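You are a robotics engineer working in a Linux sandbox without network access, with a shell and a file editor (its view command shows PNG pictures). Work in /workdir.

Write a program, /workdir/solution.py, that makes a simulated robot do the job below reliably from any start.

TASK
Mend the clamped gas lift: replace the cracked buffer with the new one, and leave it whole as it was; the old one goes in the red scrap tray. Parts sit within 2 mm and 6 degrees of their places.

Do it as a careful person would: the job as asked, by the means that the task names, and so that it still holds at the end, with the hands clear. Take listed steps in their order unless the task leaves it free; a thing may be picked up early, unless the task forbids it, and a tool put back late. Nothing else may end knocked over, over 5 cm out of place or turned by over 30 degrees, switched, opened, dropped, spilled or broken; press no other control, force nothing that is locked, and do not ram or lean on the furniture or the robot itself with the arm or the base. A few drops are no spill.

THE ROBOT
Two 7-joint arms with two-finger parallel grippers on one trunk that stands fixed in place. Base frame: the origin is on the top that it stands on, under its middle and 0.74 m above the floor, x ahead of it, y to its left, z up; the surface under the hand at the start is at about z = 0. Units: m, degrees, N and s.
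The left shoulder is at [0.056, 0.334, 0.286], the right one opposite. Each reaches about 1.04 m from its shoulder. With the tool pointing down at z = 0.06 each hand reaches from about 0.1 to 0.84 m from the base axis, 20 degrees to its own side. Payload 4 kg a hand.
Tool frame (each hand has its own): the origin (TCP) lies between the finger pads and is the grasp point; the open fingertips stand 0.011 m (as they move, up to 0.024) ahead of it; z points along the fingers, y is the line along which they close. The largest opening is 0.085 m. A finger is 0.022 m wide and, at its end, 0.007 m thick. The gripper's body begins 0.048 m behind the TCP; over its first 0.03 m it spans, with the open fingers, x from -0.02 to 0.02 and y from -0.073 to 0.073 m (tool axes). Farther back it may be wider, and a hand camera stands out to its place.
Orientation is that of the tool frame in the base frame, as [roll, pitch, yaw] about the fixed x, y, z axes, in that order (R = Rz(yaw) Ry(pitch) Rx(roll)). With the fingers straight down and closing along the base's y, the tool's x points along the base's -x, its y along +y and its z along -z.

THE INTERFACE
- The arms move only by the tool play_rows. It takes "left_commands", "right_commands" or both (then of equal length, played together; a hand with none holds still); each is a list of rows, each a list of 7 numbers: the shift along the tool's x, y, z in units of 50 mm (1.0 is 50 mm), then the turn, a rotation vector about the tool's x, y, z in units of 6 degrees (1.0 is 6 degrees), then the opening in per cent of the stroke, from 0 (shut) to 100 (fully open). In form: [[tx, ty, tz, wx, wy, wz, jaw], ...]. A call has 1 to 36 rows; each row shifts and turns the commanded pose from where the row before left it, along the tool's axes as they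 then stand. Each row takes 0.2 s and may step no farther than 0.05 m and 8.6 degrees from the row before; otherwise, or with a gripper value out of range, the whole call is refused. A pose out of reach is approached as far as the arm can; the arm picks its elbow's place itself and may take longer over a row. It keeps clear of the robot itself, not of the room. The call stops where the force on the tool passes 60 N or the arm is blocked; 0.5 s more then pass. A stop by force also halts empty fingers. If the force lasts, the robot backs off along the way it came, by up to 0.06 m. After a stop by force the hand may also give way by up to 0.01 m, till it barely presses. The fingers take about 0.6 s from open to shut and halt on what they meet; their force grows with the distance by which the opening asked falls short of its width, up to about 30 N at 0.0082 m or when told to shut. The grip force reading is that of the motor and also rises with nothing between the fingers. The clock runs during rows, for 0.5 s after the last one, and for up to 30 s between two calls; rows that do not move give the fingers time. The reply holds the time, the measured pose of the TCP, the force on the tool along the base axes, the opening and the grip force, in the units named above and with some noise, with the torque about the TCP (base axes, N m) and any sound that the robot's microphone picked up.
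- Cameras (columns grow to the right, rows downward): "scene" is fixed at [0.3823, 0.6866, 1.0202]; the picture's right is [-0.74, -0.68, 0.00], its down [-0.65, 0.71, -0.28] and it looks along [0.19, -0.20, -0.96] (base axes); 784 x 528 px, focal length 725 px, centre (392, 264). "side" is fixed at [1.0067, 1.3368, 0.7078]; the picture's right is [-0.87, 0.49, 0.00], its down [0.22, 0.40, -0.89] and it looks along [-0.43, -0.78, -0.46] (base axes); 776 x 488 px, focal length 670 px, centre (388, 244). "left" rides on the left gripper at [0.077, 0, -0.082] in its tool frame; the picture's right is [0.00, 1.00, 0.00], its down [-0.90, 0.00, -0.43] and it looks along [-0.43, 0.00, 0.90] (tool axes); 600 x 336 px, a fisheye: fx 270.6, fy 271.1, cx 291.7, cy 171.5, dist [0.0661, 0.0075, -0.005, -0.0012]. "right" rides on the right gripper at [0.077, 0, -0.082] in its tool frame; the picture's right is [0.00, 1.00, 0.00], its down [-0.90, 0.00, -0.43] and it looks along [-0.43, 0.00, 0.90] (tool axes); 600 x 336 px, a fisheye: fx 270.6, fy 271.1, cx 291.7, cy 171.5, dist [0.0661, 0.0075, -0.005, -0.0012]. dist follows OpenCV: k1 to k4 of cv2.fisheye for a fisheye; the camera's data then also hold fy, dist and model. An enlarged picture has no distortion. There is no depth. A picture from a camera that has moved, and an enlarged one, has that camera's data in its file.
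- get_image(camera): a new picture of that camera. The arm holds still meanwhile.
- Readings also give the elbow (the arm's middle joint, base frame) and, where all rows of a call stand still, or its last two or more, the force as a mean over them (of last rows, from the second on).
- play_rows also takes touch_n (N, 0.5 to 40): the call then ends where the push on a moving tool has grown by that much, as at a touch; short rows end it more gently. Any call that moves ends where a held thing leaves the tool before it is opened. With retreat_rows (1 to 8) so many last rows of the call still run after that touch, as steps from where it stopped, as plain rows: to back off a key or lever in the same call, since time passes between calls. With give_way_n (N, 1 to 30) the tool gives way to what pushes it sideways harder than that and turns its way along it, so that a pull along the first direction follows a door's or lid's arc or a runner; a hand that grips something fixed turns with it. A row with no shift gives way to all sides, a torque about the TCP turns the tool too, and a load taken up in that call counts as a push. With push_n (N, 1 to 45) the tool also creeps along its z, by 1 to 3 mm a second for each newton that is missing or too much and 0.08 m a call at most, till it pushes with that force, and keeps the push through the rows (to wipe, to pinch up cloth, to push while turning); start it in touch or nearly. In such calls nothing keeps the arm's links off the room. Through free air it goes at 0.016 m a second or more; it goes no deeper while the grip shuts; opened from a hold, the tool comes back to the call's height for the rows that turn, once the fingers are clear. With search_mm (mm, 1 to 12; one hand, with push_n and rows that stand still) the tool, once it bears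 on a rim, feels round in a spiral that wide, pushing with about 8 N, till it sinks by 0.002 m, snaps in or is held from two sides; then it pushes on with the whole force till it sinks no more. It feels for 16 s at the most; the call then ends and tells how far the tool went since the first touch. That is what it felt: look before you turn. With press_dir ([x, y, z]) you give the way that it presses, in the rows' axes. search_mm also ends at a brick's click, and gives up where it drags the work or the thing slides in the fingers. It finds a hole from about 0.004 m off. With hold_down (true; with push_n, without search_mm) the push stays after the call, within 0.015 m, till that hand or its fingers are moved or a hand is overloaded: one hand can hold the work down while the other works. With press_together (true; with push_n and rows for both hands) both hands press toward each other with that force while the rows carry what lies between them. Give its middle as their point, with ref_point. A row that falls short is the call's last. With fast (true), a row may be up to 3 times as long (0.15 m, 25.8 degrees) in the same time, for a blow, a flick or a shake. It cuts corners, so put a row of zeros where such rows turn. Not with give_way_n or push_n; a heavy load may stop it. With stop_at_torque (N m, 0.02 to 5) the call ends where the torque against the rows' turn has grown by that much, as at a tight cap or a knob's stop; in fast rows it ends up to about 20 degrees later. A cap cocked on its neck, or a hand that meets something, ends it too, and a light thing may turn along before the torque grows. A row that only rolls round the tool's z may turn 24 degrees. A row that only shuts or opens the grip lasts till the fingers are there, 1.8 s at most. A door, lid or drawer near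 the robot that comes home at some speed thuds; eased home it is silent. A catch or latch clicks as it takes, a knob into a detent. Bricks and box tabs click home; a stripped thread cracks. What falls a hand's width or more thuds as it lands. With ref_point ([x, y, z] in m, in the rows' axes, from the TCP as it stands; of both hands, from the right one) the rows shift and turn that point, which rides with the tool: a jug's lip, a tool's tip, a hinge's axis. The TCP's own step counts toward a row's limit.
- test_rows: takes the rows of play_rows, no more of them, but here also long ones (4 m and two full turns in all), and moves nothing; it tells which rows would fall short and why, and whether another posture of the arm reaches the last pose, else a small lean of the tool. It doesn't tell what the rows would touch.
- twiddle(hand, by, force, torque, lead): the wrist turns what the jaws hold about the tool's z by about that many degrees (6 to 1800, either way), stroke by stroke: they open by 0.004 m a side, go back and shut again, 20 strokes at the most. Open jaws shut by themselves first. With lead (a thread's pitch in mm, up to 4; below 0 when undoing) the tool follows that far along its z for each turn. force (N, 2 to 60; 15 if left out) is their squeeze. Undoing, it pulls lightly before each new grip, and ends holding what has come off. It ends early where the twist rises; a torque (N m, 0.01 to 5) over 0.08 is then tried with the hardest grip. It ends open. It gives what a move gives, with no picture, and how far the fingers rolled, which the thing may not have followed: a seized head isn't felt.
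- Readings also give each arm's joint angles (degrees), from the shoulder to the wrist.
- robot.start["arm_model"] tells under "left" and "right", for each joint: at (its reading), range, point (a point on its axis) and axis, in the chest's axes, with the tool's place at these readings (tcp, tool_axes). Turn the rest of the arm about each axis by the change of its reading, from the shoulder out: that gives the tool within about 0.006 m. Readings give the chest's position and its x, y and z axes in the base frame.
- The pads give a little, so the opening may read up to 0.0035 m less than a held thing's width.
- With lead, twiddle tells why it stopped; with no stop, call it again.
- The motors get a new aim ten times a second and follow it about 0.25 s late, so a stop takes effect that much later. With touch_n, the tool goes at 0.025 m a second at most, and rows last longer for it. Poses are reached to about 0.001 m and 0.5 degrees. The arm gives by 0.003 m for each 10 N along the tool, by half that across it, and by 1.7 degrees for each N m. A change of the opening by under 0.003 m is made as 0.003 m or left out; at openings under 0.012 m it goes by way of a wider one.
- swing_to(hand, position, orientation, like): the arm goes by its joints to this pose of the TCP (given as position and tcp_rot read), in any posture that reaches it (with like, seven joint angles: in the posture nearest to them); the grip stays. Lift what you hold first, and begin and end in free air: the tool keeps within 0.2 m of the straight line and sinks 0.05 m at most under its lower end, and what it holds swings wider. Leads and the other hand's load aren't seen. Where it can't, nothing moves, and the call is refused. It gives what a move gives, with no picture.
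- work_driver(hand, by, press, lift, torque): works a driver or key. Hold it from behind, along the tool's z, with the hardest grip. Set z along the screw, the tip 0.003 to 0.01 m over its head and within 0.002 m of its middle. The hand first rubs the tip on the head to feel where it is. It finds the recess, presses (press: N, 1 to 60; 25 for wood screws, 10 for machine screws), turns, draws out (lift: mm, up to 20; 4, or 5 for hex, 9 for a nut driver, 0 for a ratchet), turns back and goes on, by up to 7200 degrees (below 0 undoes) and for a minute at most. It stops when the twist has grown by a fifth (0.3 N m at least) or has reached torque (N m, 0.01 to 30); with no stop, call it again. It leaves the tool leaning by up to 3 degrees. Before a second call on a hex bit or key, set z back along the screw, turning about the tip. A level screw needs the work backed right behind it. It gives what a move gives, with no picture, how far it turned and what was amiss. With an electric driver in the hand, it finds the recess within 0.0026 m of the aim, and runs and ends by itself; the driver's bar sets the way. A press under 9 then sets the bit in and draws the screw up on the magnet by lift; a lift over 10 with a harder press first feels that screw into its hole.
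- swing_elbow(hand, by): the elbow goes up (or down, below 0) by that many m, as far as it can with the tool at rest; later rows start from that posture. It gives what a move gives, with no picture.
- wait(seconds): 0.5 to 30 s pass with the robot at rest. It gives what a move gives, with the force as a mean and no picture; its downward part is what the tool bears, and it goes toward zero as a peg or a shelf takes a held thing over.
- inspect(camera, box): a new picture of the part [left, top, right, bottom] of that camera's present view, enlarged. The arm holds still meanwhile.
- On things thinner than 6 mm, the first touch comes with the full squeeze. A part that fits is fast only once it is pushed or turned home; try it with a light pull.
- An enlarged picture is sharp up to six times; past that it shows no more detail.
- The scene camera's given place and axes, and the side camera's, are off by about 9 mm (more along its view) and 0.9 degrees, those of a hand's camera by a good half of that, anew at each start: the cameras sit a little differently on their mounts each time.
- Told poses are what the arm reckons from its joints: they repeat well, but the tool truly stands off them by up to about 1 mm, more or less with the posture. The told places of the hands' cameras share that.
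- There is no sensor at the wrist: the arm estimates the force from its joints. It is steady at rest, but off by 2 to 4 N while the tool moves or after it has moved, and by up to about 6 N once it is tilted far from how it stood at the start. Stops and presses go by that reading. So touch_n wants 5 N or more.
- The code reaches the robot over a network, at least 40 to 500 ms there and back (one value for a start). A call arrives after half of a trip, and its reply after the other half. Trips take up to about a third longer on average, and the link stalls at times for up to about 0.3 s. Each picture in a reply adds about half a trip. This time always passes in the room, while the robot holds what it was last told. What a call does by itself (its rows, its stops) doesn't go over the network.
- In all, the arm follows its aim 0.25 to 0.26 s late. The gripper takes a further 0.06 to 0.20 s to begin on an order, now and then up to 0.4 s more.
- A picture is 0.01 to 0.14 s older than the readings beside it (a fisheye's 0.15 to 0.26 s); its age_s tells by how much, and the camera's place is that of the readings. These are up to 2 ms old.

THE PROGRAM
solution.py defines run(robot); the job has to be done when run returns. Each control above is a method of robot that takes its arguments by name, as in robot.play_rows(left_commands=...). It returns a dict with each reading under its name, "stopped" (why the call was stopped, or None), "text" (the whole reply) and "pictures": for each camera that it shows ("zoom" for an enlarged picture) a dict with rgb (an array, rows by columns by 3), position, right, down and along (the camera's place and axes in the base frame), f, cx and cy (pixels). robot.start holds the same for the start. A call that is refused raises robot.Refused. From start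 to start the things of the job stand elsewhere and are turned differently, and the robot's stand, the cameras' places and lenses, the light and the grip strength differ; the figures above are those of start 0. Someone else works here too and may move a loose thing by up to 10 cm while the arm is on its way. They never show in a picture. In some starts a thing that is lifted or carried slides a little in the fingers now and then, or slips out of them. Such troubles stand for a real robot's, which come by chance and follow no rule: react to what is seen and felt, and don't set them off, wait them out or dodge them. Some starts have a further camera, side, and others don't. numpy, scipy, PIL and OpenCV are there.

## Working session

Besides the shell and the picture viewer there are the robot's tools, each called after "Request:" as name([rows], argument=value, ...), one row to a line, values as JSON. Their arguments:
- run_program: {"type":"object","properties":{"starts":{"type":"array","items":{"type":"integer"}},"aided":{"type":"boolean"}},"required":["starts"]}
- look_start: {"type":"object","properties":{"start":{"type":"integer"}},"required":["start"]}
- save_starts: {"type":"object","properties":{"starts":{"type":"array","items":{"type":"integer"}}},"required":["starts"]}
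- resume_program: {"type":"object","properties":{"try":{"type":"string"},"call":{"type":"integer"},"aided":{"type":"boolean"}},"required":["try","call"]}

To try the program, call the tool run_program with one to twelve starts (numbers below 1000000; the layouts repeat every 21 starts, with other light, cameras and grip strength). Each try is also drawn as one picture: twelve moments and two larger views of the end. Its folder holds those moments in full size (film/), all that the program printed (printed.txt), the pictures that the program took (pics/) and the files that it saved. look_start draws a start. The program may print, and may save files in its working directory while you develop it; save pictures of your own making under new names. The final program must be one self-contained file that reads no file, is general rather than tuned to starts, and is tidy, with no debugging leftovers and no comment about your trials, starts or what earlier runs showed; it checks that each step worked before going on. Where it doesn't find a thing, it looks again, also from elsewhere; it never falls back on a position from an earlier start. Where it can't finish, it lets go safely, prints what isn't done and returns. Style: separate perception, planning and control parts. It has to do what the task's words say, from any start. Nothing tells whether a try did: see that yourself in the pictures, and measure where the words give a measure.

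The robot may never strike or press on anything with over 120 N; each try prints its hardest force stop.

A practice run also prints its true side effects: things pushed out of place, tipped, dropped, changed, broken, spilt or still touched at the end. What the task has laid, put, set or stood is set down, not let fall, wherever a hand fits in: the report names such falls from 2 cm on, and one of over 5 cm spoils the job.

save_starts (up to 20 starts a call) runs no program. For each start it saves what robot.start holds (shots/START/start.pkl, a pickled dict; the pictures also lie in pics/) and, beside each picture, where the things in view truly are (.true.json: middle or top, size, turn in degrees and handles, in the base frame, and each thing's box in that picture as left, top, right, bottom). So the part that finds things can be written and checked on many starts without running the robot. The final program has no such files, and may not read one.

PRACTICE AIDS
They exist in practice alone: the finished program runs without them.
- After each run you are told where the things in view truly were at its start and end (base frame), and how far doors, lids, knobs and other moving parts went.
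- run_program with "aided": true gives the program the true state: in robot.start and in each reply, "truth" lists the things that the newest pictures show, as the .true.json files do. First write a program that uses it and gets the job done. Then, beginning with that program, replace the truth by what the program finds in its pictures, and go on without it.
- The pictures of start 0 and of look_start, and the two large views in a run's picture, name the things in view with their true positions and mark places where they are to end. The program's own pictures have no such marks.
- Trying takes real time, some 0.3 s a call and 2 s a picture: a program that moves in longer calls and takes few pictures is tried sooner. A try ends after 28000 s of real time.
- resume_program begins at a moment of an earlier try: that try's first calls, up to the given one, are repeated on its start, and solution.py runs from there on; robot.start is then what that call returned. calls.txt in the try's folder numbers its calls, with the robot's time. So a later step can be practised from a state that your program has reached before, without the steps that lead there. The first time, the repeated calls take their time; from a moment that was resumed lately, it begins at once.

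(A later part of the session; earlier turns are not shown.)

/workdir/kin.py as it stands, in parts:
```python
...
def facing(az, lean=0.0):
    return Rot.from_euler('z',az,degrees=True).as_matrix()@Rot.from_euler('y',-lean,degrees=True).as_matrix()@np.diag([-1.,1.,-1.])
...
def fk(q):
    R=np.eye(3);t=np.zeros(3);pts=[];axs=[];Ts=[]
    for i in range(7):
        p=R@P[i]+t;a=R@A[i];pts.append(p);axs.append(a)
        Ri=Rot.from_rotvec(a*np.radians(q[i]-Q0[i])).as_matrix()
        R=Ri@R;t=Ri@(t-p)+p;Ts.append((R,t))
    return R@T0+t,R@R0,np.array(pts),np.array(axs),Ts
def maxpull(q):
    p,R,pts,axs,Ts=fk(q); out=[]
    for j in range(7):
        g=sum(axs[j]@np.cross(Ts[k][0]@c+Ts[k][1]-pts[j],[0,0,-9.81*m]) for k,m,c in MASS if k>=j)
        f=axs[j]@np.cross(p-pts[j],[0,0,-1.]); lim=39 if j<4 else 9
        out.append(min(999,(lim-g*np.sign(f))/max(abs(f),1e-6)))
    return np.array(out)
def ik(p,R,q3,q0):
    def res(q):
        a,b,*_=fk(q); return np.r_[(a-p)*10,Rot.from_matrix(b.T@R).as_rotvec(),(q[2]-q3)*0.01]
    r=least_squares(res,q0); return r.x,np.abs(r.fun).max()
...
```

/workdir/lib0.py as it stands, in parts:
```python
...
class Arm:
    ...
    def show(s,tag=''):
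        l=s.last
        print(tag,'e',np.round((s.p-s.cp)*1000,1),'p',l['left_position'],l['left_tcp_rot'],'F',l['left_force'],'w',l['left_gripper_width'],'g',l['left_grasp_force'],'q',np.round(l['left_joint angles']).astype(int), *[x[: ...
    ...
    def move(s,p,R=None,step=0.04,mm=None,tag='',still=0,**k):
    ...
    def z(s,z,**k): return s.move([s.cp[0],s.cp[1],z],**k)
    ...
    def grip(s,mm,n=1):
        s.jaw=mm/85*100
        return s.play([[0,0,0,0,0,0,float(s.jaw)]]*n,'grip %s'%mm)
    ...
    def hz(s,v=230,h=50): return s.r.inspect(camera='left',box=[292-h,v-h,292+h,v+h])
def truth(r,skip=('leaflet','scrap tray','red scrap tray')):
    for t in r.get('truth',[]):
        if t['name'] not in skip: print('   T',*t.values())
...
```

```bash
cd /workdir; python3 - <<'EOF'
from kin import *
for tip in ([0.708,0.508,0.164],):
  for lean in (35,40,45,50,60):
    for az in (-20,-10,0,10):
        for q3 in (-60,-75,-90):
            R=facing(az,lean); p=np.array(tip)-R[:,2]*0.015
            qq,e=ik(p,R,q3,np.array([-50,55,q3,90,70,45,-200]))
            mp=maxpull(qq)
            if e<1e-3 and mp.min()>37: print(lean,az,q3,qq.round(),mp.round(),'elbow',fk(qq)[2][3].round(2))
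print()
for lean in (35,40,45,50,60):
    for az in (15,25,35,45):
        for q3 in (60,75,90):
            R=facing(az,lean); p=np.array(tip)-R[:,2]*0.015
            qq,e=ik(p,R,q3,np.array([25,55,q3,90,-70,45,-130]))
            mp=maxpull(qq)
            if e<1e-3 and mp.min()>40: print(lean,az,q3,qq.round(),mp.round(),'elbow',fk(qq)[2][3].round(2))
EOF
```

```text
35 -20 -75 [ -61.   64.  -75.   83.   58.   45. -174.] [999.  38.  68. 146. 709.  40. 999.] elbow [0.24 0.66 0.48]
35 -20 -90 [ -61.   73.  -90.   83.   74.   57. -182.] [999.  38.  60. 257. 999.  40. 999.] elbow [0.24 0.69 0.41]
35 -10 -75 [ -60.   62.  -75.   87.   69.   44. -195.] [999.  39.  70. 138. 269.  42. 999.] elbow [0.24 0.65 0.49]
35 -10 -90 [ -61.   72.  -90.   87.   84.   57. -200.] [999.  39.  61. 244. 166.  43. 999.] elbow [0.25 0.68 0.42]
35 0 -75 [ -58.   61.  -75.   91.   80.   46. -215.] [999.  38.  74. 134. 111.  51. 999.] elbow [0.25 0.64 0.5 ]
35 0 -90 [ -59.   72.  -90.   91.   92.   61. -217.] [999.  38.  64. 241.  86.  53. 999.] elbow [0.26 0.68 0.42]
40 -20 -60 [ -60.   56.  -60.   87.   36.   29. -159.] [999.  39.  77. 108. 256.  38. 999.] elbow [0.22 0.63 0.53]
40 -10 -75 [ -63.   63.  -75.   92.   75.   37. -200.] [999.  42.  66. 139. 208.  37. 999.] elbow [0.22 0.66 0.49]
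40 -10 -90 [ -64.   74.  -90.   92.   89.   52. -204.] [999.  42.  58. 252. 133.  39. 999.] elbow [0.23 0.7  0.41]
40 0 -60 [ -56.   52.  -60.   96.   77.   27. -220.] [999.  39.  89.  98. 144.  48. 999.] elbow [0.23 0.61 0.55]
40 0 -75 [ -60.   61.  -75.   96.   89.   41. -223.] [999.  42.  70. 134.  90.  51. 999.] elbow [0.23 0.65 0.49]
40 0 -90 [ -61.   73.  -90.   96.   99.   56. -223.] [999.  41.  60. 247.  70.  51. 999.] elbow [0.24 0.69 0.42]
40 10 -75 [ -57.   60.  -75.   98.   98.   48. -242.] [999.  39.  76. 135.  59.  85. 999.] elbow [0.25 0.64 0.5 ]
40 10 -90 [ -58.   72.  -90.   98.  106.   63. -238.] [999.  39.  65. 255.  49.  76. 999.] elbow [0.26 0.67 0.42]
45 0 -60 [ -58.   52.  -60.  101.   96.   23. -237.] [999.  41.  85. 100. 117.  65. 999.] elbow [0.23 0.61 0.55]
45 0 -75 [ -63.   62.  -75.  101.  101.   37. -233.] [999.  45.  66. 139.  75.  58. 999.] elbow [0.22 0.66 0.49]
45 0 -90 [ -64.   75.  -90.  101.  107.   53. -228.] [999.  45.  57. 269.  58.  51. 999.] elbow [0.23 0.7  0.4 ]
45 10 -60 [ -54.   51.  -60.  103.  107.   32. -258.] [999.  39.  95.  99.  68. 192. 999.] elbow [0.24 0.6  0.55]
45 10 -75 [ -58.   61.  -75.  103.  109.   46. -252.] [999.  41.  72. 139.  49. 120. 999.] elbow [0.24 0.65 0.49]
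45 10 -90 [ -60.   74.  -90.  103.  114.   62. -244.] [999.  41.  62. 278.  41.  84. 999.] elbow [0.25 0.68 0.41]
50 -10 -60 [ -63.   55.  -60.  101.   90.   11. -219.] [999.  45.  73. 111. 294.  38. 999.] elbow [0.21 0.64 0.53]
50 0 -60 [ -60.   54.  -60.  106.  120.   21. -259.] [999.  43.  80. 105.  96. 190. 999.] elbow [0.22 0.62 0.54]
50 0 -75 [ -65.   64.  -75.  105.  115.   35. -245.] [999.  47.  63. 150.  63.  78. 999.] elbow [0.21 0.67 0.47]
50 0 -90 [ -66.   77.  -90.  105.  116.   51. -234.] [999.  48.  55. 318.  49.  54. 999.] elbow [0.22 0.71 0.38]
50 10 -60 [ -55.   53.  -60.  108.  124.   33. -274.] [999.  40.  91. 104.  58. 557. 999.] elbow [0.24 0.61 0.55]
50 10 -75 [ -60.   63.  -75.  108.  122.   47. -261.] [999.  43.  69. 150.  42. 238. 999.] elbow [0.24 0.66 0.48]
60 -20 -60 [ -69.   63.  -60.  100.  139.   -4. -253.] [999.  50.  60. 151. 508. 103. 999.] elbow [0.18 0.68 0.48]
60 -10 -60 [ -67.   60.  -60.  107.  171.   13. -293.] [999.  50.  64. 137. 152.  76. 999.] elbow [0.19 0.67 0.5 ]
60 -10 -75 [ -72.   72.  -75.  107.  132.   22. -245.] [999.  56.  52. 222.  90.  67. 999.] elbow [0.17 0.71 0.42]
60 0 -60 [ -63.   59.  -60.  113.  160.   29. -292.] [999.  47.  71. 128.  65.  79. 999.] elbow [0.21 0.65 0.51]
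60 0 -75 [ -68.   71.  -75.  113.  144.   37. -265.] [999.  52.  57. 207.  45. 365. 999.] elbow [0.2  0.7  0.43]
60 0 -90 [ -69.   85.  -90.  112.  136.   50. -244.] [999.  53.  51. 751.  38.  66. 999.] elbow [0.2  0.72 0.33]
60 10 -60 [ -57.   58.  -60.  116.  152.   44. -295.] [999.  42.  81. 124.  43.  70. 999.] elbow [0.25 0.63 0.51]

35 25 75 [  28.   56.   75.   95.  -81.   47. -134.] [999.  40.  83. 119.  86.  62. 999.] elbow [0.38 0.18 0.52]
35 25 90 [  30.   67.   90.   95.  -91.   62. -134.] [999.  41.  69. 191.  68.  63. 999.] elbow [0.4  0.15 0.45]
35 35 75 [  30.   57.   75.   93.  -72.   43. -153.] [999.  42.  78. 120. 153.  46. 999.] elbow [0.37 0.16 0.51]
35 35 90 [  32.   67.   90.   93.  -84.   58. -150.] [999.  43.  65. 189. 108.  48. 999.] elbow [0.4  0.13 0.44]
35 45 75 [  32.   58.   75.   89.  -61.   43. -174.] [999.  42.  74. 125. 710.  40. 999.] elbow [0.37 0.15 0.5 ]
35 45 90 [  34.   69.   90.   89.  -76.   56. -168.] [999.  43.  62. 195. 278.  41. 999.] elbow [0.39 0.12 0.43]
40 15 75 [  26.   56.   75.  101.  -97.   51. -109.] [999.  40.  87. 122.  51. 126. 999.] elbow [0.38 0.19 0.52]
40 15 90 [  28.   67.   90.  102. -104.   66. -113.] [999.  41.  71. 203.  43. 104. 999.] elbow [0.41 0.16 0.44]
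40 25 75 [  30.   56.   75.  101.  -91.   43. -125.] [999.  43.  79. 118.  71.  68. 999.] elbow [0.37 0.16 0.52]
40 25 90 [  32.   68.   90.  101.  -99.   58. -127.] [999.  44.  65. 191.  56.  64. 999.] elbow [0.4  0.13 0.44]
40 35 75 [  33.   57.   75.   98.  -80.   37. -146.] [999.  46.  74. 119. 124.  44. 999.] elbow [0.36 0.14 0.51]
40 35 90 [  35.   68.   90.   98.  -90.   52. -145.] [999.  47.  61. 190.  88.  45. 999.] elbow [0.39 0.11 0.43]
45 15 75 [  27.   56.   75.  107. -108.   50. -100.] [999.  42.  84. 124.  44. 237. 999.] elbow [0.38 0.18 0.51]
45 25 60 [  26.   48.   60.  105. -102.   26. -108.] [999.  42. 102.  93.  87. 121. 999.] elbow [0.35 0.2  0.57]
45 25 75 [  32.   57.   75.  106. -104.   40. -114.] [999.  46.  76. 121.  60.  89. 999.] elbow [0.37 0.15 0.51]
45 25 90 [  34.   69.   90.  106. -107.   56. -121.] [999.  48.  62. 200.  47.  69. 999.] elbow [0.39 0.12 0.43]
45 35 60 [  30.   49.   60.  102.  -83.   18. -137.] [999.  44.  91.  95. 182.  45. 999.] elbow [0.34 0.18 0.56]
45 35 75 [  35.   58.   75.  103.  -92.   32. -136.] [999.  49.  70. 123. 102.  46. 999.] elbow [0.36 0.13 0.5 ]
45 35 90 [  38.   70.   90.  103.  -98.   48. -139.] [999.  51.  58. 200.  74.  44. 999.] elbow [0.38 0.1  0.42]
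50 25 60 [  28.   49.   60.  110. -123.   27.  -89.] [999.  43.  97.  97.  73. 999. 999.] elbow [0.35 0.19 0.56]
50 25 75 [  33.   59.   75.  110. -118.   39. -103.] [999.  48.  72. 128.  51. 159. 999.] elbow [0.37 0.14 0.5 ]
50 25 90 [  36.   72.   90.  110. -117.   55. -114.] [999.  50.  60. 223.  40.  81. 999.] elbow [0.39 0.1  0.41]
50 35 60 [  32.   50.   60.  107. -113.   15. -110.] [999.  46.  86. 100. 144. 100. 999.] elbow [0.34 0.16 0.55]
50 35 75 [  38.   60.   75.  107. -107.   29. -124.] [999.  53.  66. 131.  84.  58. 999.] elbow [0.36 0.11 0.49]
50 35 90 [  40.   72.   90.  107. -108.   45. -133.] [999.  55.  55. 223.  62.  45. 999.] elbow [0.38 0.08 0.41]
60 25 60 [  30.   54.   60.  117. -155.   37.  -64.] [999.  46.  85. 115.  52.  65. 999.] elbow [0.36 0.17 0.53]
60 35 60 [  35.   55.   60.  114. -166.   22.  -64.] [999.  50.  75. 120.  91.  66. 999.] elbow [0.35 0.14 0.52]
60 35 75 [  41.   66.   75.  114. -141.   29.  -98.] [999.  58.  59. 170.  60. 231. 999.] elbow [0.36 0.08 0.45]
60 35 90 [  43.   80.   90.  114. -129.   42. -121.] [999.  62.  51. 373.  48.  54. 999.] elbow [0.37 0.05 0.36]
60 45 75 [  44.   68.   75.  107. -117.   15. -130.] [999.  62.  55. 185. 159.  42. 999.] elbow [0.35 0.06 0.44]
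```

```bash
cd /workdir; python3 - <<'EOF'
import pickle,numpy as np
from scipy.spatial.transform import Rotation as Rot
for i in range(20):
    s=pickle.load(open(f'/workdir/shots/{i}/start.pkl','rb'))
    c=s['pictures']['left']; R=Rot.from_euler('xyz',s['left_tcp_rot'],degrees=True).as_matrix()
    print(i,np.round(R.T@(c['position']-s['left_position'])*1000,1),np.round(R.T@c['along'],3),np.round(R.T@c['right'],3),c['f'],c['fy'],c['cx'],c['cy'],c['dist'],c['rgb'].shape)
EOF
cat > exp.py <<'EOF'
def run(robot):
    a=Arm(robot)
    L=np.array([t for t in robot.start['truth'] if t['name']=='retaining cap'][0]['centre'][:2])
    a.show=lambda tag='':None
    robot.play_rows(right_commands=[[0,-0.9,0,0,0,0,100]]*7)
    R=facing(0)
    a.move([*(L-[0.08,0.02]),0.25],R,mm=30)
    a.move([*L,0.205],R,step=0.02,still=2)
    r=a.hz(195,60); print('POSE',a.last['left_position'],a.last['left_tcp_rot'],a.last['left_gripper_width'])
    a.grip(0); a.hz(230,50)
    a.move([*(L-[0.08,0.02]),0.25],R,mm=34)
    R=facing(28,40); p=np.array([*L,0.165])-R[:,2]*0.014
    a.last=robot.swing_to(hand='left',position=list(map(float,p+[0,0,0.06])),orientation=list(map(float,Rot.from_matrix(R).as_euler('xyz',degrees=True))),like=[30,56,75,101,-91,43,-130])
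    a.cp,a.cR=p+[0,0,0.06],R
    Arm.show(a,'swung')
    a.move(p,step=0.005,still=2); Arm.show(a,'down')
    a.grip(0); Arm.show(a,'grip')
    F0=np.array(a.last['left_force']); out=[]
    for i in range(30):
        a.z(a.cp[2]+0.0015)
        out.append(round(float(F0[2]-a.last['left_force'][2]),1))
        if 'heard' in a.last['text'] or a.last['stopped']: break
    Arm.show(a,'end')
    print('FORCES',out)
EOF
cat lib0.py exp.py > solution.py
```

```text
0 [ 78.3   0.4 -81.6] [-0.429 -0.     0.903] [-0.001  1.    -0.   ] 270.6 271.1 291.7 171.5 [ 0.0661  0.0075 -0.005  -0.0012] (336, 600, 3)
1 [ 78.   -0.6 -81.4] [-0.43   0.003  0.903] [ 0.001  1.    -0.003] 270.6 271.1 291.7 171.5 [ 0.0661  0.0075 -0.005  -0.0012] (336, 600, 3)
2 [ 75.7   0.6 -81.3] [-0.431  0.     0.902] [0.001 1.    0.   ] 270.6 271.1 291.7 171.5 [ 0.0661  0.0075 -0.005  -0.0012] (336, 600, 3)
3 [ 77.2   0.9 -81.7] [-0.428 -0.001  0.904] [-0.001  1.     0.   ] 270.6 271.1 291.7 171.5 [ 0.0661  0.0075 -0.005  -0.0012] (336, 600, 3)
4 [ 75.7   0.5 -81.7] [-0.431 -0.002  0.902] [-0.     1.     0.002] 270.6 271.1 291.7 171.5 [ 0.0661  0.0075 -0.005  -0.0012] (336, 600, 3)
5 [ 76.1  -0.5 -81.6] [-0.431  0.001  0.902] [ 0.     1.    -0.001] 270.6 271.1 291.7 171.5 [ 0.0661  0.0075 -0.005  -0.0012] (336, 600, 3)
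6 [ 76.    0.2 -81.7] [-0.428 -0.     0.904] [-0.  1.  0.] 270.6 271.1 291.7 171.5 [ 0.0661  0.0075 -0.005  -0.0012] (336, 600, 3)
7 [ 76.1   0.  -81.6] [-0.43   0.     0.903] [0.001 1.    0.   ] 270.6 271.1 291.7 171.5 [ 0.0661  0.0075 -0.005  -0.0012] (336, 600, 3)
8 [ 76.9  -0.8 -81.5] [-0.429  0.001  0.903] [ 0.  1. -0.] 270.6 271.1 291.7 171.5 [ 0.0661  0.0075 -0.005  -0.0012] (336, 600, 3)
9 [ 78.    0.1 -81.7] [-0.43  -0.     0.903] [-0.001  1.    -0.   ] 270.6 271.1 291.7 171.5 [ 0.0661  0.0075 -0.005  -0.0012] (336, 600, 3)
10 [ 76.2   0.7 -81.4] [-0.43  -0.     0.903] [-0.001  1.     0.   ] 270.6 271.1 291.7 171.5 [ 0.0661  0.0075 -0.005  -0.0012] (336, 600, 3)
11 [ 76.4  -0.7 -81.7] [-0.429 -0.001  0.903] [-0.     1.     0.001] 270.6 271.1 291.7 171.5 [ 0.0661  0.0075 -0.005  -0.0012] (336, 600, 3)
12 [ 78.   -0.3 -81.3] [-0.432  0.     0.902] [-0.  1. -0.] 270.6 271.1 291.7 171.5 [ 0.0661  0.0075 -0.005  -0.0012] (336, 600, 3)
13 [ 76.5   1.2 -81.5] [-0.431  0.001  0.902] [ 0.001  1.    -0.   ] 270.6 271.1 291.7 171.5 [ 0.0661  0.0075 -0.005  -0.0012] (336, 600, 3)
14 [ 78.2  -0.  -81.5] [-0.429  0.001  0.903] [ 0.001  1.    -0.001] 270.6 271.1 291.7 171.5 [ 0.0661  0.0075 -0.005  -0.0012] (336, 600, 3)
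15 [ 77.8   0.7 -81.2] [-0.431  0.001  0.903] [ 0.001  1.    -0.   ] 270.6 271.1 291.7 171.5 [ 0.0661  0.0075 -0.005  -0.0012] (336, 600, 3)
16 [ 75.8  -0.8 -81.3] [-0.432 -0.001  0.902] [0.    1.    0.001] 270.6 271.1 291.7 171.5 [ 0.0661  0.0075 -0.005  -0.0012] (336, 600, 3)
17 [ 75.7   1.1 -81.3] [-0.43  -0.001  0.903] [-0.001  1.     0.001] 270.6 271.1 291.7 171.5 [ 0.0661  0.0075 -0.005  -0.0012] (336, 600, 3)
18 [ 77.4  -0.7 -81.3] [-0.43   0.     0.903] [ 0.001  1.    -0.   ] 270.6 271.1 291.7 171.5 [ 0.0661  0.0075 -0.005  -0.0012] (336, 600, 3)
19 [ 76.5   1.2 -81.4] [-0.43   0.     0.903] [-0.001  1.    -0.   ] 270.6 271.1 291.7 171.5 [ 0.0661  0.0075 -0.005  -0.0012] (336, 600, 3)
```

Request:
run_program(starts=[0,1,2,3,4,5,6,7,8,9,16,18], aided=true)

```text
start 0: the program ran to its end; ended at 29 s after 18 calls; force stops 0; side effects: gl washer is still touched; picture: runs/006_start0/film.png
truly, at the start (base frame, m): new buffer middle [0.555, 0.419, 0.008], turned 96.0 degrees; outer sleeve middle [0.708, 0.508, 0.094], turned -135.0 degrees; copper washer middle [0.708, 0.508, 0.153], turned -135.0 degrees; retaining cap middle [0.708, 0.508, 0.163], turned -135.0 degrees; scrap tray top [0.606, 0.536, 0.004], turned -151.0 degrees
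truly, at the end (base frame, m): new buffer middle [0.555, 0.419, 0.008], turned 96.0 degrees; outer sleeve middle [0.708, 0.508, 0.094], turned -135.0 degrees; copper washer middle [0.71, 0.507, 0.167], turned -133.0 degrees; retaining cap middle [0.709, 0.507, 0.176], turned -145.0 degrees; scrap tray top [0.606, 0.536, 0.004], turned -151.0 degrees; red scrap tray middle [0.606, 0.536, 0.013], turned -151.0 degrees; leaflet middle [0.712, 0.251, 0.133], turned -137.0 degrees
POSE [0.7077, 0.5072, 0.2039] [-179.9, -0.2, -179.9] 0.0296
swung e [-0.1 -0.1  0.4] p [0.7, 0.5037, 0.2361] [179.7, 39.9, -152.4] F [2.2, 1.6, 1.5] w 0.034 g 0.1 q [  32   51   78   96  -76   43 -140] stops so far: 1
down e [0.6 0.4 0.6] p [0.7007, 0.5042, 0.1763] [179.7, 39.9, -152.4] F [1.0, 0.6, 0.5] w 0.034 g 0.1 q [  30   54   71  100  -86   37 -131] stops so far: 1
grip e [-0.8  0.   0.4] p [0.6993, 0.5038, 0.1761] [179.6, 39.9, -152.4] F [-0.5, 2.2, 0.6] w 0.026 g 29.5 q [  30   54   71  100  -86   37 -131] stops so far: 1
end e [1.6 0.2 2.1] p [0.7017, 0.504, 0.1898] [179.9, 40.0, -152.3] F [1.6, 0.8, 3.8] w 0.026 g 29.4 q [  30   53   73   99  -84   39 -133] heard: pop stops so far: 1
FORCES [1.3, 3.6, 6.8, 7.7, 10.4, 11.8, 14.6, -3.2]

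start 1: the program ran to its end; ended at 25 s after 17 calls; force stops 0; side effects: gl clip is still touched; picture: runs/006_start1/film.png
truly, at the start (base frame, m): new buffer middle [0.617, 0.452, 0.008], turned -166.0 degrees; outer sleeve middle [0.708, 0.508, 0.094], turned -135.0 degrees; copper washer middle [0.708, 0.508, 0.153], turned -135.0 degrees; retaining cap middle [0.708, 0.508, 0.163], turned -135.0 degrees; scrap tray top [0.47, 0.406, 0.004], turned 114.0 degrees; red scrap tray middle [0.47, 0.406, 0.013], turned 114.0 degrees
truly, at the end (base frame, m): new buffer middle [0.617, 0.452, 0.008], turned -166.0 degrees; outer sleeve middle [0.708, 0.508, 0.094], turned -135.0 degrees; copper washer middle [0.708, 0.508, 0.153], turned -119.0 degrees; retaining cap middle [0.709, 0.51, 0.174], turned -130.0 degrees; scrap tray top [0.47, 0.406, 0.004], turned 114.0 degrees; leaflet middle [0.684, 0.235, 0.133], turned -130.0 degrees; red scrap tray middle [0.47, 0.406, 0.013], turned 114.0 degrees
POSE [0.708, 0.5078, 0.2048] [-179.9, -0.1, 179.9] 0.0304
swung e [ 0.   0.3 -0.2] p [0.7001, 0.5041, 0.2355] [-179.9, 39.9, -152.0] F [2.2, 2.8, 0.9] w 0.034 g 0.1 q [  32   51   78   96  -76   43 -140] stops so far: 1
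down e [-0.1  0.2 -0.1] p [0.7, 0.504, 0.1756] [-179.9, 39.9, -151.9] F [2.0, 5.4, 0.4] w 0.034 g 0.1 q [  30   54   71  100  -86   37 -131] stops so far: 1
grip e [-0.1  0.2  0.2] p [0.7, 0.504, 0.1759] [-179.9, 39.9, -151.9] F [2.1, 5.3, 0.7] w 0.026 g 36.7 q [  30   54   71  100  -86   37 -131] stops so far: 1
end e [3.3 2.8 8.2] p [0.7034, 0.5066, 0.1944] [-179.8, 40.8, -151.7] F [3.5, 4.9, 3.1] w 0.0177 g 36.1 q [  30   53   74   99  -84   38 -133] heard: pop stops so far: 1
FORCES [1.9, 5.3, 8.8, 14.1, 16.5, 18.2, -2.4]

start 2: the program ran to its end; ended at 26 s after 15 calls; force stops 0; side effects: gl washer is still touched; picture: runs/006_start2/film.png
truly, at the start (base frame, m): new buffer middle [0.615, 0.541, 0.008], turned 100.0 degrees; outer sleeve middle [0.708, 0.508, 0.094], turned -135.0 degrees; copper washer middle [0.708, 0.508, 0.153], turned -135.0 degrees; retaining cap middle [0.708, 0.508, 0.163], turned -135.0 degrees; scrap tray top [0.505, 0.464, 0.004], turned 50.0 degrees; red scrap tray middle [0.505, 0.464, 0.013], turned 50.0 degrees
truly, at the end (base frame, m): new buffer middle [0.615, 0.541, 0.008], turned 100.0 degrees; outer sleeve middle [0.708, 0.508, 0.094], turned -135.0 degrees; copper washer middle [0.708, 0.508, 0.158], turned -131.0 degrees; retaining cap middle [0.708, 0.508, 0.166], turned -167.0 degrees; scrap tray top [0.505, 0.464, 0.004], turned 50.0 degrees; leaflet middle [0.688, 0.262, 0.133], turned -132.0 degrees; red scrap tray middle [0.505, 0.464, 0.013], turned 50.0 degrees
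POSE [0.7076, 0.5082, 0.2055] [-179.9, -0.3, 180.0] 0.0299
swung e [-0.2  0.4 -0.3] p [0.6999, 0.5042, 0.2354] [-179.9, 39.9, -152.0] F [1.9, -0.1, -1.7] w 0.0338 g 0.0 q [  32   51   78   96  -76   43 -140] stops so far: 1
down e [-0.1 -0.1  0.7] p [0.7, 0.5037, 0.1764] [-179.9, 39.9, -152.0] F [2.0, 0.9, 0.1] w 0.0338 g 0.1 q [  30   54   71  100  -86   37 -131] stops so far: 1
grip e [-0.2  0.1  0.8] p [0.6999, 0.5039, 0.1765] [-179.9, 39.9, -152.0] F [2.2, 2.1, -0.4] w 0.0259 g 42.9 q [  30   54   71  100  -86   37 -131] stops so far: 1
end e [-0.1  0.2 -1.5] p [0.7, 0.504, 0.1817] [-179.9, 40.1, -152.0] F [4.0, 1.5, -0.5] w 0.0259 g 43.0 q [  30   54   73  100  -86   38 -132] heard: pop stops so far: 1
FORCES [0.9, 2.4, 7.5, 11.3, 0.1]

start 3: the program ran to its end; ended at 23 s after 14 calls; force stops 0; side effects: gl washer is still touched; picture: runs/006_start3/film.png
truly, at the start (base frame, m): new buffer middle [0.567, 0.5, 0.008], turned 52.0 degrees; outer sleeve middle [0.708, 0.508, 0.094], turned -135.0 degrees; copper washer middle [0.708, 0.508, 0.153], turned -135.0 degrees; retaining cap middle [0.708, 0.508, 0.163], turned -135.0 degrees; scrap tray top [0.475, 0.346, 0.004], turned -135.0 degrees; red scrap tray middle [0.475, 0.346, 0.013], turned -135.0 degrees; leaflet middle [0.715, 0.305, 0.133], turned -137.0 degrees
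truly, at the end (base frame, m): new buffer middle [0.567, 0.5, 0.008], turned 52.0 degrees; outer sleeve middle [0.708, 0.508, 0.094], turned -135.0 degrees; copper washer middle [0.708, 0.508, 0.16], turned -130.0 degrees; retaining cap middle [0.708, 0.508, 0.169], turned -110.0 degrees; scrap tray top [0.475, 0.346, 0.004], turned -135.0 degrees; leaflet middle [0.715, 0.305, 0.133], turned -137.0 degrees; red scrap tray middle [0.475, 0.346, 0.013], turned -135.0 degrees
POSE [0.7076, 0.5083, 0.205] [-180.0, 0.0, 179.9] 0.0304
swung e [0.2 0.5 0.1] p [0.7003, 0.5043, 0.2358] [-179.8, 39.9, -151.8] F [1.4, 1.3, 0.5] w 0.034 g 0.1 q [  32   50   77   96  -75   43 -140] stops so far: 1
down e [0.1 0.1 0.1] p [0.7002, 0.5039, 0.1758] [-179.9, 39.9, -151.9] F [0.4, 1.5, -2.0] w 0.034 g 0.0 q [  30   54   71  100  -86   37 -132] stops so far: 1
grip e [0.1 0.2 0.3] p [0.7002, 0.504, 0.176] [-179.9, 39.9, -151.9] F [0.5, 1.6, -1.2] w 0.026 g 40.2 q [  30   54   71  100  -86   37 -132] stops so far: 1
end e [0.7 0.9 4. ] p [0.7008, 0.5047, 0.1857] [-179.7, 40.1, -151.7] F [-0.6, 1.0, 0.9] w 0.026 g 39.6 q [  30   53   72   99  -84   38 -133] heard: pop stops so far: 1
FORCES [1.5, 4.9, 8.5, -2.1]

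start 4: the program ran to its end; ended at 26 s after 15 calls; force stops 0; side effects: gl washer is still touched; picture: runs/006_start4/film.png
truly, at the start (base frame, m): new buffer middle [0.596, 0.522, 0.008], turned 144.0 degrees; outer sleeve middle [0.673, 0.473, 0.094], turned -135.0 degrees; copper washer middle [0.673, 0.473, 0.153], turned -135.0 degrees; retaining cap middle [0.673, 0.473, 0.163], turned -135.0 degrees; scrap tray top [0.438, 0.391, 0.004], turned -153.0 degrees; red scrap tray middle [0.438, 0.391, 0.013], turned -153.0 degrees; leaflet middle [0.641, 0.214, 0.133], turned -139.0 degrees
truly, at the end (base frame, m): new buffer middle [0.596, 0.522, 0.008], turned 144.0 degrees; outer sleeve middle [0.673, 0.473, 0.094], turned -135.0 degrees; copper washer middle [0.672, 0.473, 0.159], turned -131.0 degrees; retaining cap middle [0.673, 0.477, 0.169], turned -129.0 degrees; scrap tray top [0.438, 0.391, 0.004], turned -153.0 degrees; leaflet middle [0.641, 0.214, 0.133], turned -139.0 degrees; red scrap tray middle [0.438, 0.391, 0.013], turned -153.0 degrees
POSE [0.6728, 0.4734, 0.2039] [179.9, 0.1, 179.8] 0.0304
swung e [-0.2 -0.2 -0.6] p [0.6649, 0.4686, 0.2351] [179.8, 40.0, -152.4] F [-0.7, 0.0, -1.4] w 0.0341 g 0.1 q [  40   48   81  104  -76   41 -138] stops so far: 1
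down e [-0.4  0.3  0.3] p [0.6647, 0.4691, 0.176] [179.8, 40.0, -152.3] F [-0.1, 0.7, 1.2] w 0.0341 g 0.0 q [  37   52   74  108  -89   36 -128] stops so far: 1
grip e [-0.2  0.1  0.6] p [0.6649, 0.4689, 0.1763] [179.9, 40.0, -152.3] F [0.3, 0.4, 1.7] w 0.026 g 43.2 q [  37   52   74  108  -89   36 -128] stops so far: 1
end e [ 0.4  0.  -1.1] p [0.6655, 0.4688, 0.1821] [-180.0, 40.6, -152.1] F [4.8, 3.9, 2.1] w 0.026 g 43.2 q [  38   51   75  108  -88   35 -128] heard: pop stops so far: 1
FORCES [0.5, 4.7, 8.7, 14.6, -0.4]

start 5: the program ran to its end; ended at 25 s after 17 calls; force stops 0; side effects: gl clip is still touched; picture: runs/006_start5/film.png
truly, at the start (base frame, m): new buffer middle [0.48, 0.482, 0.008], turned 168.0 degrees; outer sleeve middle [0.708, 0.508, 0.094], turned -135.0 degrees; copper washer middle [0.708, 0.508, 0.153], turned -135.0 degrees; retaining cap middle [0.708, 0.508, 0.163], turned -135.0 degrees; scrap tray top [0.582, 0.401, 0.004], turned -130.0 degrees; red scrap tray middle [0.582, 0.401, 0.013], turned -130.0 degrees
truly, at the end (base frame, m): new buffer middle [0.48, 0.482, 0.008], turned 168.0 degrees; outer sleeve middle [0.708, 0.508, 0.094], turned -135.0 degrees; copper washer middle [0.708, 0.508, 0.153], turned -129.0 degrees; retaining cap middle [0.708, 0.508, 0.168], turned -132.0 degrees; scrap tray top [0.582, 0.401, 0.004], turned -130.0 degrees; red scrap tray middle [0.582, 0.401, 0.013], turned -130.0 degrees; leaflet middle [0.686, 0.275, 0.133], turned -135.0 degrees
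POSE [0.7083, 0.5074, 0.2047] [-179.9, -0.1, -180.0] 0.0296
swung e [-0.2  0.2 -0.2] p [0.6999, 0.504, 0.2355] [179.9, 39.8, -152.0] F [-1.2, 1.0, -0.4] w 0.034 g 0.1 q [  32   50   78   96  -75   43 -141] stops so far: 1
down e [0.3 0.2 0.4] p [0.7004, 0.504, 0.1761] [179.9, 39.7, -152.0] F [-1.9, 1.8, 0.4] w 0.034 g 0.1 q [  30   54   72   99  -85   38 -132] stops so far: 1
grip e [0.2 0.3 0.7] p [0.7003, 0.5041, 0.1764] [179.9, 39.7, -152.0] F [-2.8, 2.2, 0.3] w 0.026 g 31.3 q [  30   54   72   99  -85   38 -132] stops so far: 1
end e [2.1 1.3 1.9] p [0.7022, 0.5051, 0.1881] [-179.8, 40.5, -151.8] F [1.2, 3.8, -1.1] w 0.0176 g 31.4 q [  30   53   72   99  -85   38 -132] heard: pop stops so far: 1
FORCES [0.7, 4.4, 8.0, 13.9, 16.7, 10.1, 1.4]

start 6: the program ran to its end; ended at 30 s after 22 calls; force stops 0; side effects: gl clip is still touched; picture: runs/006_start6/film.png
truly, at the start (base frame, m): new buffer middle [0.645, 0.654, 0.008], turned 101.0 degrees; outer sleeve middle [0.708, 0.508, 0.094], turned -135.0 degrees; copper washer middle [0.708, 0.508, 0.153], turned -135.0 degrees; retaining cap middle [0.708, 0.508, 0.163], turned -135.0 degrees; scrap tray top [0.474, 0.346, 0.004], turned -135.0 degrees; red scrap tray middle [0.474, 0.346, 0.013], turned -135.0 degrees
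truly, at the end (base frame, m): new buffer middle [0.645, 0.654, 0.008], turned 101.0 degrees; outer sleeve middle [0.708, 0.508, 0.094], turned -135.0 degrees; copper washer middle [0.708, 0.509, 0.153], turned -120.0 degrees; retaining cap middle [0.708, 0.508, 0.175], turned -131.0 degrees; scrap tray top [0.474, 0.346, 0.004], turned -135.0 degrees; leaflet middle [0.727, 0.286, 0.133], turned -132.0 degrees; red scrap tray middle [0.474, 0.346, 0.013], turned -135.0 degrees
POSE [0.7074, 0.5076, 0.2046] [-180.0, -0.2, 180.0] 0.03
swung e [-0.1  0.1 -0.6] p [0.7, 0.5039, 0.2351] [-179.8, 39.8, -151.9] F [-0.8, -1.4, -0.6] w 0.0338 g 0.0 q [  32   51   78   96  -76   43 -140] stops so far: 1
down e [0.  0.1 0.3] p [0.7001, 0.5039, 0.176] [-179.8, 39.8, -151.9] F [0.3, -0.4, -0.4] w 0.0338 g 0.0 q [  30   54   72  100  -86   38 -131] stops so far: 1
grip e [-0.1  0.2  0.5] p [0.7, 0.504, 0.1762] [-179.8, 39.8, -151.9] F [0.3, 0.0, -0.2] w 0.0258 g 31.1 q [  30   54   72  100  -86   38 -131] stops so far: 1
end e [1.6 1.  3.4] p [0.7017, 0.5048, 0.1971] [-179.7, 40.3, -151.8] F [-0.4, -0.9, -0.5] w 0.0179 g 30.1 q [  30   53   74   98  -83   39 -134] heard: pop stops so far: 1
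FORCES [0.6, 4.4, 8.1, 13.2, 16.3, 18.1, 18.5, 15.6, 16.6, 19.3, 21.5, 0.3]

start 7: the program ran to its end; ended at 25 s after 17 calls; force stops 0; side effects: gl washer is still touched; picture: runs/006_start7/film.png
truly, at the start (base frame, m): new buffer middle [0.55, 0.52, 0.008], turned -170.0 degrees; outer sleeve middle [0.708, 0.508, 0.094], turned -135.0 degrees; copper washer middle [0.708, 0.508, 0.153], turned -135.0 degrees; retaining cap middle [0.708, 0.508, 0.163], turned -135.0 degrees; scrap tray top [0.475, 0.346, 0.004], turned -135.0 degrees; red scrap tray middle [0.475, 0.346, 0.013], turned -135.0 degrees
truly, at the end (base frame, m): new buffer middle [0.55, 0.52, 0.008], turned -170.0 degrees; outer sleeve middle [0.708, 0.508, 0.094], turned -135.0 degrees; copper washer middle [0.707, 0.508, 0.163], turned -130.0 degrees; retaining cap middle [0.707, 0.507, 0.171], turned -131.0 degrees; scrap tray top [0.475, 0.346, 0.004], turned -135.0 degrees; leaflet middle [0.701, 0.256, 0.133], turned -135.0 degrees; red scrap tray middle [0.475, 0.346, 0.013], turned -135.0 degrees
POSE [0.7078, 0.5081, 0.2052] [-180.0, -0.1, -179.8] 0.0299
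swung e [0.  0.  0.4] p [0.7001, 0.5038, 0.2361] [179.8, 39.8, -152.3] F [1.3, 2.6, -2.7] w 0.034 g 0.1 q [  32   50   78   96  -75   43 -140] stops so far: 1
down e [0.2 0.1 0.4] p [0.7003, 0.5039, 0.1761] [179.7, 39.8, -152.3] F [0.4, 0.7, -1.2] w 0.034 g 0.1 q [  30   54   72  100  -86   38 -132] stops so far: 1
grip e [-0.2  0.4  0.3] p [0.6999, 0.5042, 0.176] [-179.7, 40.0, -152.0] F [-0.6, 2.2, -2.6] w 0.0258 g 40.9 q [  30   54   72  100  -87   38 -131] stops so far: 1
end e [0.5 0.9 0.4] p [0.7006, 0.5047, 0.1866] [-179.6, 40.4, -151.9] F [2.9, 3.1, 0.0] w 0.0255 g 40.8 q [  30   53   72  100  -85   38 -132] heard: pop stops so far: 1
FORCES [1.7, 4.1, 9.2, 12.3, 17.0, 18.2, -2.6]

start 8: the program ran to its end; ended at 30 s after 18 calls; force stops 0; side effects: gl clip is still touched; picture: runs/006_start8/film.png
truly, at the start (base frame, m): new buffer middle [0.604, 0.38, 0.008], turned 131.0 degrees; outer sleeve middle [0.708, 0.508, 0.094], turned -135.0 degrees; copper washer middle [0.708, 0.508, 0.153], turned -135.0 degrees; retaining cap middle [0.708, 0.508, 0.163], turned -135.0 degrees; scrap tray top [0.513, 0.479, 0.004], turned 55.0 degrees; red scrap tray middle [0.513, 0.479, 0.013], turned 55.0 degrees; leaflet middle [0.744, 0.269, 0.133], turned -134.0 degrees
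truly, at the end (base frame, m): new buffer middle [0.604, 0.38, 0.008], turned 131.0 degrees; outer sleeve middle [0.708, 0.508, 0.094], turned -135.0 degrees; copper washer middle [0.708, 0.508, 0.153], turned -140.0 degrees; retaining cap middle [0.707, 0.509, 0.169], turned -131.0 degrees; scrap tray top [0.513, 0.479, 0.004], turned 55.0 degrees; leaflet middle [0.744, 0.269, 0.133], turned -134.0 degrees; red scrap tray middle [0.513, 0.479, 0.013], turned 55.0 degrees
POSE [0.7082, 0.5082, 0.2049] [-180.0, -0.2, 180.0] 0.03
swung e [ 0.9 -0.2  0.5] p [0.701, 0.5036, 0.2362] [-179.9, 39.9, -152.1] F [1.3, -0.8, -1.4] w 0.034 g 0.0 q [  32   51   78   96  -76   43 -140] the right upper arm leant on something, up to 14 N stops so far: 1
down e [ 0.2 -0.3  0.6] p [0.7003, 0.5035, 0.1763] [-179.9, 40.0, -152.1] F [1.8, 0.2, -1.6] w 0.034 g 0.0 q [  30   54   72  100  -86   38 -131] the right upper arm leant on something, up to 12 N stops so far: 1
grip e [ 0.1 -0.3  0.8] p [0.7002, 0.5035, 0.1765] [-179.9, 40.0, -152.1] F [1.9, 0.1, -1.7] w 0.026 g 34.7 q [  30   54   72  100  -87   38 -131] the right upper arm leant on something, up to 11 N stops so far: 1
end e [1.6 0.5 2.1] p [0.7017, 0.5043, 0.1898] [-179.8, 40.2, -152.0] F [1.6, -2.8, -1.5] w 0.0176 g 35.0 q [  30   53   73   99  -84   39 -133] the right upper arm leant on something, up to 14 N heard: pop stops so far: 1
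FORCES [0.2, 3.8, 8.2, 13.5, 16.4, 17.7, 19.7, -0.2]

start 9: the program ran to its end; ended at 24 s after 17 calls; force stops 0; side effects: gl clip is still touched; picture: runs/006_start9/film.png
truly, at the start (base frame, m): new buffer middle [0.656, 0.594, 0.008], turned 96.0 degrees; outer sleeve middle [0.708, 0.508, 0.094], turned -135.0 degrees; copper washer middle [0.708, 0.508, 0.153], turned -135.0 degrees; retaining cap middle [0.708, 0.508, 0.163], turned -135.0 degrees; scrap tray top [0.475, 0.346, 0.004], turned -135.0 degrees; red scrap tray middle [0.475, 0.346, 0.013], turned -135.0 degrees
truly, at the end (base frame, m): new buffer middle [0.656, 0.594, 0.008], turned 96.0 degrees; outer sleeve middle [0.708, 0.508, 0.094], turned -135.0 degrees; copper washer middle [0.708, 0.509, 0.153], turned -128.0 degrees; retaining cap middle [0.708, 0.508, 0.165], turned -132.0 degrees; scrap tray top [0.475, 0.346, 0.004], turned -135.0 degrees; leaflet middle [0.741, 0.304, 0.133], turned -138.0 degrees; red scrap tray middle [0.475, 0.346, 0.013], turned -135.0 degrees
POSE [0.7075, 0.5082, 0.2044] [180.0, -0.2, 179.9] 0.0297
swung e [-0.2  0.   0.3] p [0.6999, 0.5038, 0.236] [179.9, 40.1, -152.0] F [-1.2, -0.2, 0.5] w 0.034 g 0.1 q [  32   51   78   96  -76   43 -140] stops so far: 1
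down e [-0.4  0.   0.1] p [0.6997, 0.5038, 0.1758] [179.8, 40.0, -152.0] F [-2.0, 0.2, 0.4] w 0.034 g 0.0 q [  30   54   72  100  -86   38 -131] stops so far: 1
grip e [-0.4  0.   0.3] p [0.6997, 0.5038, 0.176] [179.9, 40.1, -152.0] F [-1.8, 0.7, 0.7] w 0.026 g 30.8 q [  30   54   72  100  -86   38 -131] stops so far: 1
end e [ 1.7  1.1 -0.1] p [0.7018, 0.5049, 0.1861] [179.9, 40.8, -151.9] F [2.5, 3.1, 5.2] w 0.0179 g 30.8 q [  30   54   72  100  -86   37 -132] heard: pop stops so far: 1
FORCES [-0.3, 3.6, 7.7, 12.8, 15.2, 17.3, -4.5]

start 16: the program ran to its end; ended at 26 s after 14 calls; force stops 0; side effects: gl washer is still touched; picture: runs/006_start16/film.png
truly, at the start (base frame, m): new buffer middle [0.615, 0.599, 0.008], turned -61.0 degrees; outer sleeve middle [0.673, 0.473, 0.094], turned -135.0 degrees; copper washer middle [0.673, 0.473, 0.153], turned -135.0 degrees; retaining cap middle [0.673, 0.473, 0.163], turned -135.0 degrees; scrap tray top [0.504, 0.351, 0.004], turned 63.0 degrees; leaflet middle [0.659, 0.225, 0.133], turned -130.0 degrees; red scrap tray middle [0.504, 0.351, 0.013], turned 63.0 degrees
truly, at the end (base frame, m): new buffer middle [0.615, 0.599, 0.008], turned -61.0 degrees; outer sleeve middle [0.673, 0.473, 0.094], turned -135.0 degrees; copper washer middle [0.672, 0.473, 0.16], turned -131.0 degrees; retaining cap middle [0.672, 0.473, 0.168], turned -107.0 degrees; scrap tray top [0.504, 0.351, 0.004], turned 63.0 degrees; leaflet middle [0.659, 0.225, 0.133], turned -130.0 degrees; red scrap tray middle [0.504, 0.351, 0.013], turned 63.0 degrees
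POSE [0.6731, 0.4731, 0.2049] [-179.9, 0.0, -179.9] 0.0296
swung e [0.3 0.1 0.4] p [0.6654, 0.4689, 0.2361] [-179.9, 39.9, -151.9] F [-1.7, -0.9, -1.1] w 0.0339 g 0.0 q [  40   48   81  103  -76   40 -139] stops so far: 1
down e [-0.1  0.4  0.2] p [0.665, 0.4692, 0.1759] [180.0, 39.9, -152.0] F [-1.2, -2.7, -0.4] w 0.0339 g 0.1 q [  37   52   74  108  -88   35 -129] stops so far: 1
grip e [0.  0.3 0.4] p [0.6651, 0.4691, 0.1761] [180.0, 39.9, -152.0] F [-1.2, -2.5, -0.1] w 0.0261 g 21.8 q [  37   52   74  108  -88   35 -129] stops so far: 1
end e [1.3 1.5 4.3] p [0.6664, 0.4703, 0.186] [-179.8, 40.2, -151.8] F [-1.4, -2.7, 0.6] w 0.0261 g 21.7 q [  37   51   75  107  -86   36 -130] heard: pop stops so far: 1
FORCES [1.9, 5.7, 9.2, -0.7]

start 18: the program ran to its end; ended at 30 s after 21 calls; force stops 0; side effects: gl clip is still touched; picture: runs/006_start18/film.png
truly, at the start (base frame, m): new buffer middle [0.661, 0.393, 0.008], turned -88.0 degrees; outer sleeve middle [0.708, 0.508, 0.094], turned -135.0 degrees; copper washer middle [0.708, 0.508, 0.153], turned -135.0 degrees; retaining cap middle [0.708, 0.508, 0.163], turned -135.0 degrees; scrap tray top [0.549, 0.509, 0.004], turned 153.0 degrees
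truly, at the end (base frame, m): new buffer middle [0.661, 0.393, 0.008], turned -88.0 degrees; outer sleeve middle [0.708, 0.508, 0.094], turned -135.0 degrees; copper washer middle [0.708, 0.509, 0.153], turned -131.0 degrees; retaining cap middle [0.709, 0.508, 0.175], turned -131.0 degrees; scrap tray top [0.549, 0.509, 0.004], turned 153.0 degrees; red scrap tray middle [0.549, 0.509, 0.013], turned 153.0 degrees; leaflet middle [0.76, 0.288, 0.133], turned -135.0 degrees
POSE [0.7073, 0.5073, 0.2048] [180.0, 0.0, -180.0] 0.03
swung e [-0.1 -0.5  0.2] p [0.7, 0.5033, 0.2359] [180.0, 40.2, -152.1] F [-0.8, 0.7, -0.8] w 0.034 g 0.1 q [  32   51   78   96  -76   43 -140] stops so far: 1
down e [0.  0.2 0.1] p [0.7001, 0.504, 0.1758] [-180.0, 40.1, -152.1] F [-3.0, -1.0, 0.7] w 0.034 g 0.1 q [  30   54   71  100  -86   37 -131] stops so far: 1
grip e [0.1 0.2 0.3] p [0.7002, 0.504, 0.176] [-180.0, 40.1, -152.1] F [-3.0, -1.0, 0.8] w 0.026 g 32.1 q [  30   54   71  100  -86   37 -131] stops so far: 1
end e [3.3 1.1 5.3] p [0.7034, 0.5049, 0.1975] [-179.8, 40.5, -152.0] F [-2.1, -0.5, -2.3] w 0.0176 g 31.8 q [  31   53   74   98  -83   39 -134] heard: pop stops so far: 1
FORCES [1.7, 4.5, 8.0, 13.6, 16.1, 18.0, 15.4, 16.6, 18.3, 20.5, 3.1]
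```

```bash
cd /workdir; cat >> lib0.py <<'EOF'
DATA=[]
def snap(a,tag,v=200,h=60):
    a.last=a.r.play_rows(left_commands=[[0,0,0,0,0,0,float(a.jaw)]]*2)
    r=a.hz(v,h); pic=r['pictures']['zoom']
    DATA.append(dict(tag=tag,pic=pic,p=a.p,R=a.R,w=a.last['left_gripper_width'],truth=r.get('truth')))
    pickle.dump(DATA,open('data.pkl','wb'))
    print('snap',tag,np.round(a.R.T@(pic['position']-a.p)*1000,1),np.round(a.R.T@pic['along'],4))
    return r
def tip(w): return 0.011+np.sqrt(0.0575**2-(w/2000-0.0055)**2)-0.044
EOF
cat > exp.py <<'EOF'
def run(robot):
    a=Arm(robot)
    L=np.array([t for t in robot.start['truth'] if t['name']=='retaining cap'][0]['centre'][:2])
    show=a.show; a.show=lambda tag='':None
    R=facing(0)
    a.move([*(L-[0.08,0.02]),0.25],R,mm=70)
    for az in (0,-90,-180,-270):
        a.move([*L,0.205],facing(az),step=0.02); snap(a,'cal%d'%az,190,70)
    a.move([*L,0.24],facing(-180),step=0.02); snap(a,'calh',160,60)
    a.move([*(L-[0.04,0.0]),0.21],facing(-90),step=0.02); snap(a,'cals',190,110)
    a.move([*(L-[0.04,0.0]),0.21],facing(0),step=0.02); snap(a,'calf',240,70)
    a.move([*L,0.205],facing(0),step=0.02,mm=0); a.z(0.19,step=0.004,still=2); show('captop'); a.z(0.21)
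    # side view
    a.move([*(L-[0.03,0.008]),0.20],facing(0,45),mm=70);a.z(0.165); snap(a,'side_all',235,50); a.z(0.21)
    R=facing(-20,30); tp=np.array([*L,0.156])+facing(-20)[:,0]*0.003-R[:,0]*0.011; p=tp-R[:,2]*tip(18)
    a.move(p+[0,0,0.04],R,mm=32); 
    a.last=robot.swing_to(hand='left',position=list(map(float,p+[0,0,0.04])),orientation=list(map(float,Rot.from_matrix(R).as_euler('xyz',degrees=True))),like=[-55,56,-65,82,45,42,-160])
    a.cp,a.cR=p+[0,0,0.04],R; show('swung')
    a.move(p,step=0.005,still=2); show('down'); a.grip(0); show('grip')
    a.z(p[2]+0.035,step=0.002); show('pulled'); truth(snap(a,'cap_lean',230,50))
    a.z(0.23)
    spots={'cap':[0.40,0.36],'cu':[0.44,0.40],'r1':[0.48,0.44],'cage':[0.52,0.48],'r2':[0.47,0.37],'old':[0.51,0.41],'sl':[0.46,0.28]}
    a.move([*(np.array(spots['cap'])+p[:2]-L),0.2]); a.z(0.04); a.z(p[2]-0.155-0.002,step=0.004); show('set'); a.grip(32); a.z(0.06); a.z(0.21)
    R=facing(0)
    a.move([*spots['cap'],0.21],R); a.z(0.06); truth(snap(a,'cap_table',190,50)); a.z(0.21)
    def off(name,ztip,d,hgt,low):
        a.move([*L,0.205],R,mm=d+12); snap(a,name+'_rod',int(190-(0.155-ztip)*700),60)
        a.z(ztip+tip(d),step=0.004,still=2); show(name+' down'); z0=a.p[2]; a.grip(0); show('grip'); snap(a,name+'_gripped',220,50)
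        a.z(0.205,step=0.004); truth(snap(a,name+'_held',205,65))
        a.move([*spots[name],0.205]); a.z(0.04); a.z(0.021,step=0.004,still=1); show('set'); a.grip(d+12); a.z(0.05); snap(a,name+'_table',190,50)
        if name!='old':
            a.z(0.021,step=0.005,still=1); show('touch'); a.z(a.p[2]+0.001); show('backoff'); a.grip(0); show('grip'); a.z(0.06); truth(snap(a,name+'_retaken',220,50))
            a.z(0.021,step=0.005,still=1); a.grip(d+12)
        a.z(0.205)
    off('cu',0.150,28,0,0)
    R2=facing(0,15)
    a.move([*L,0.205],R,mm=70); snap(a,'sleeve_rod',185,60)
    p=np.array([*L,0.127])-R2[:,2]*0.015
    a.move(p+[0,0,0.06],R2,mm=70); a.move(p,step=0.01); a.grip(0); show('sleeve'); snap(a,'sleeve_gripped',215,115)
    a.z(p[2]+0.145,step=0.01); show('up'); truth(snap(a,'sleeve_held',168,168))
    a.move([*(np.array(spots['sl'])+p[:2]-L),p[2]+0.145]); a.z(p[2]-0.02); a.z(p[2]-0.039,step=0.004); show('set'); a.grip(70); a.z(0.22)
    a.move([*spots['sl'],0.22],R); a.z(0.16); snap(a,'sleeve_table',200,70); a.z(0.22)
    a.move([*(L-[0.03,0.008]),0.20],facing(0,45),mm=70);a.z(0.145); snap(a,'side_stack',235,50); a.z(0.21)
    off('r1',0.1375,25,0,0)
    off('cage',0.135,22,0,0)
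    off('r2',0.1305,25,0,0)
    off('old',0.119,24,0,0)
    a.move([*L,0.205],R,mm=50); snap(a,'bare',170,50)
    a.move([*L,0.205],R,mm=0); a.z(0.185,step=0.004,still=2); show('rodtop'); a.z(0.21)
    a.move([*(L-[0.03,0.008]),0.20],facing(0,45),mm=70);a.z(0.145); snap(a,'side_bare',235,55); a.z(0.21)
EOF
sed -i "s/'old':\[0.51,0.41\]/'old':[0.555,0.345]/" exp.py
cat lib0.py exp.py > solution.py
```

```text
(no output)
```

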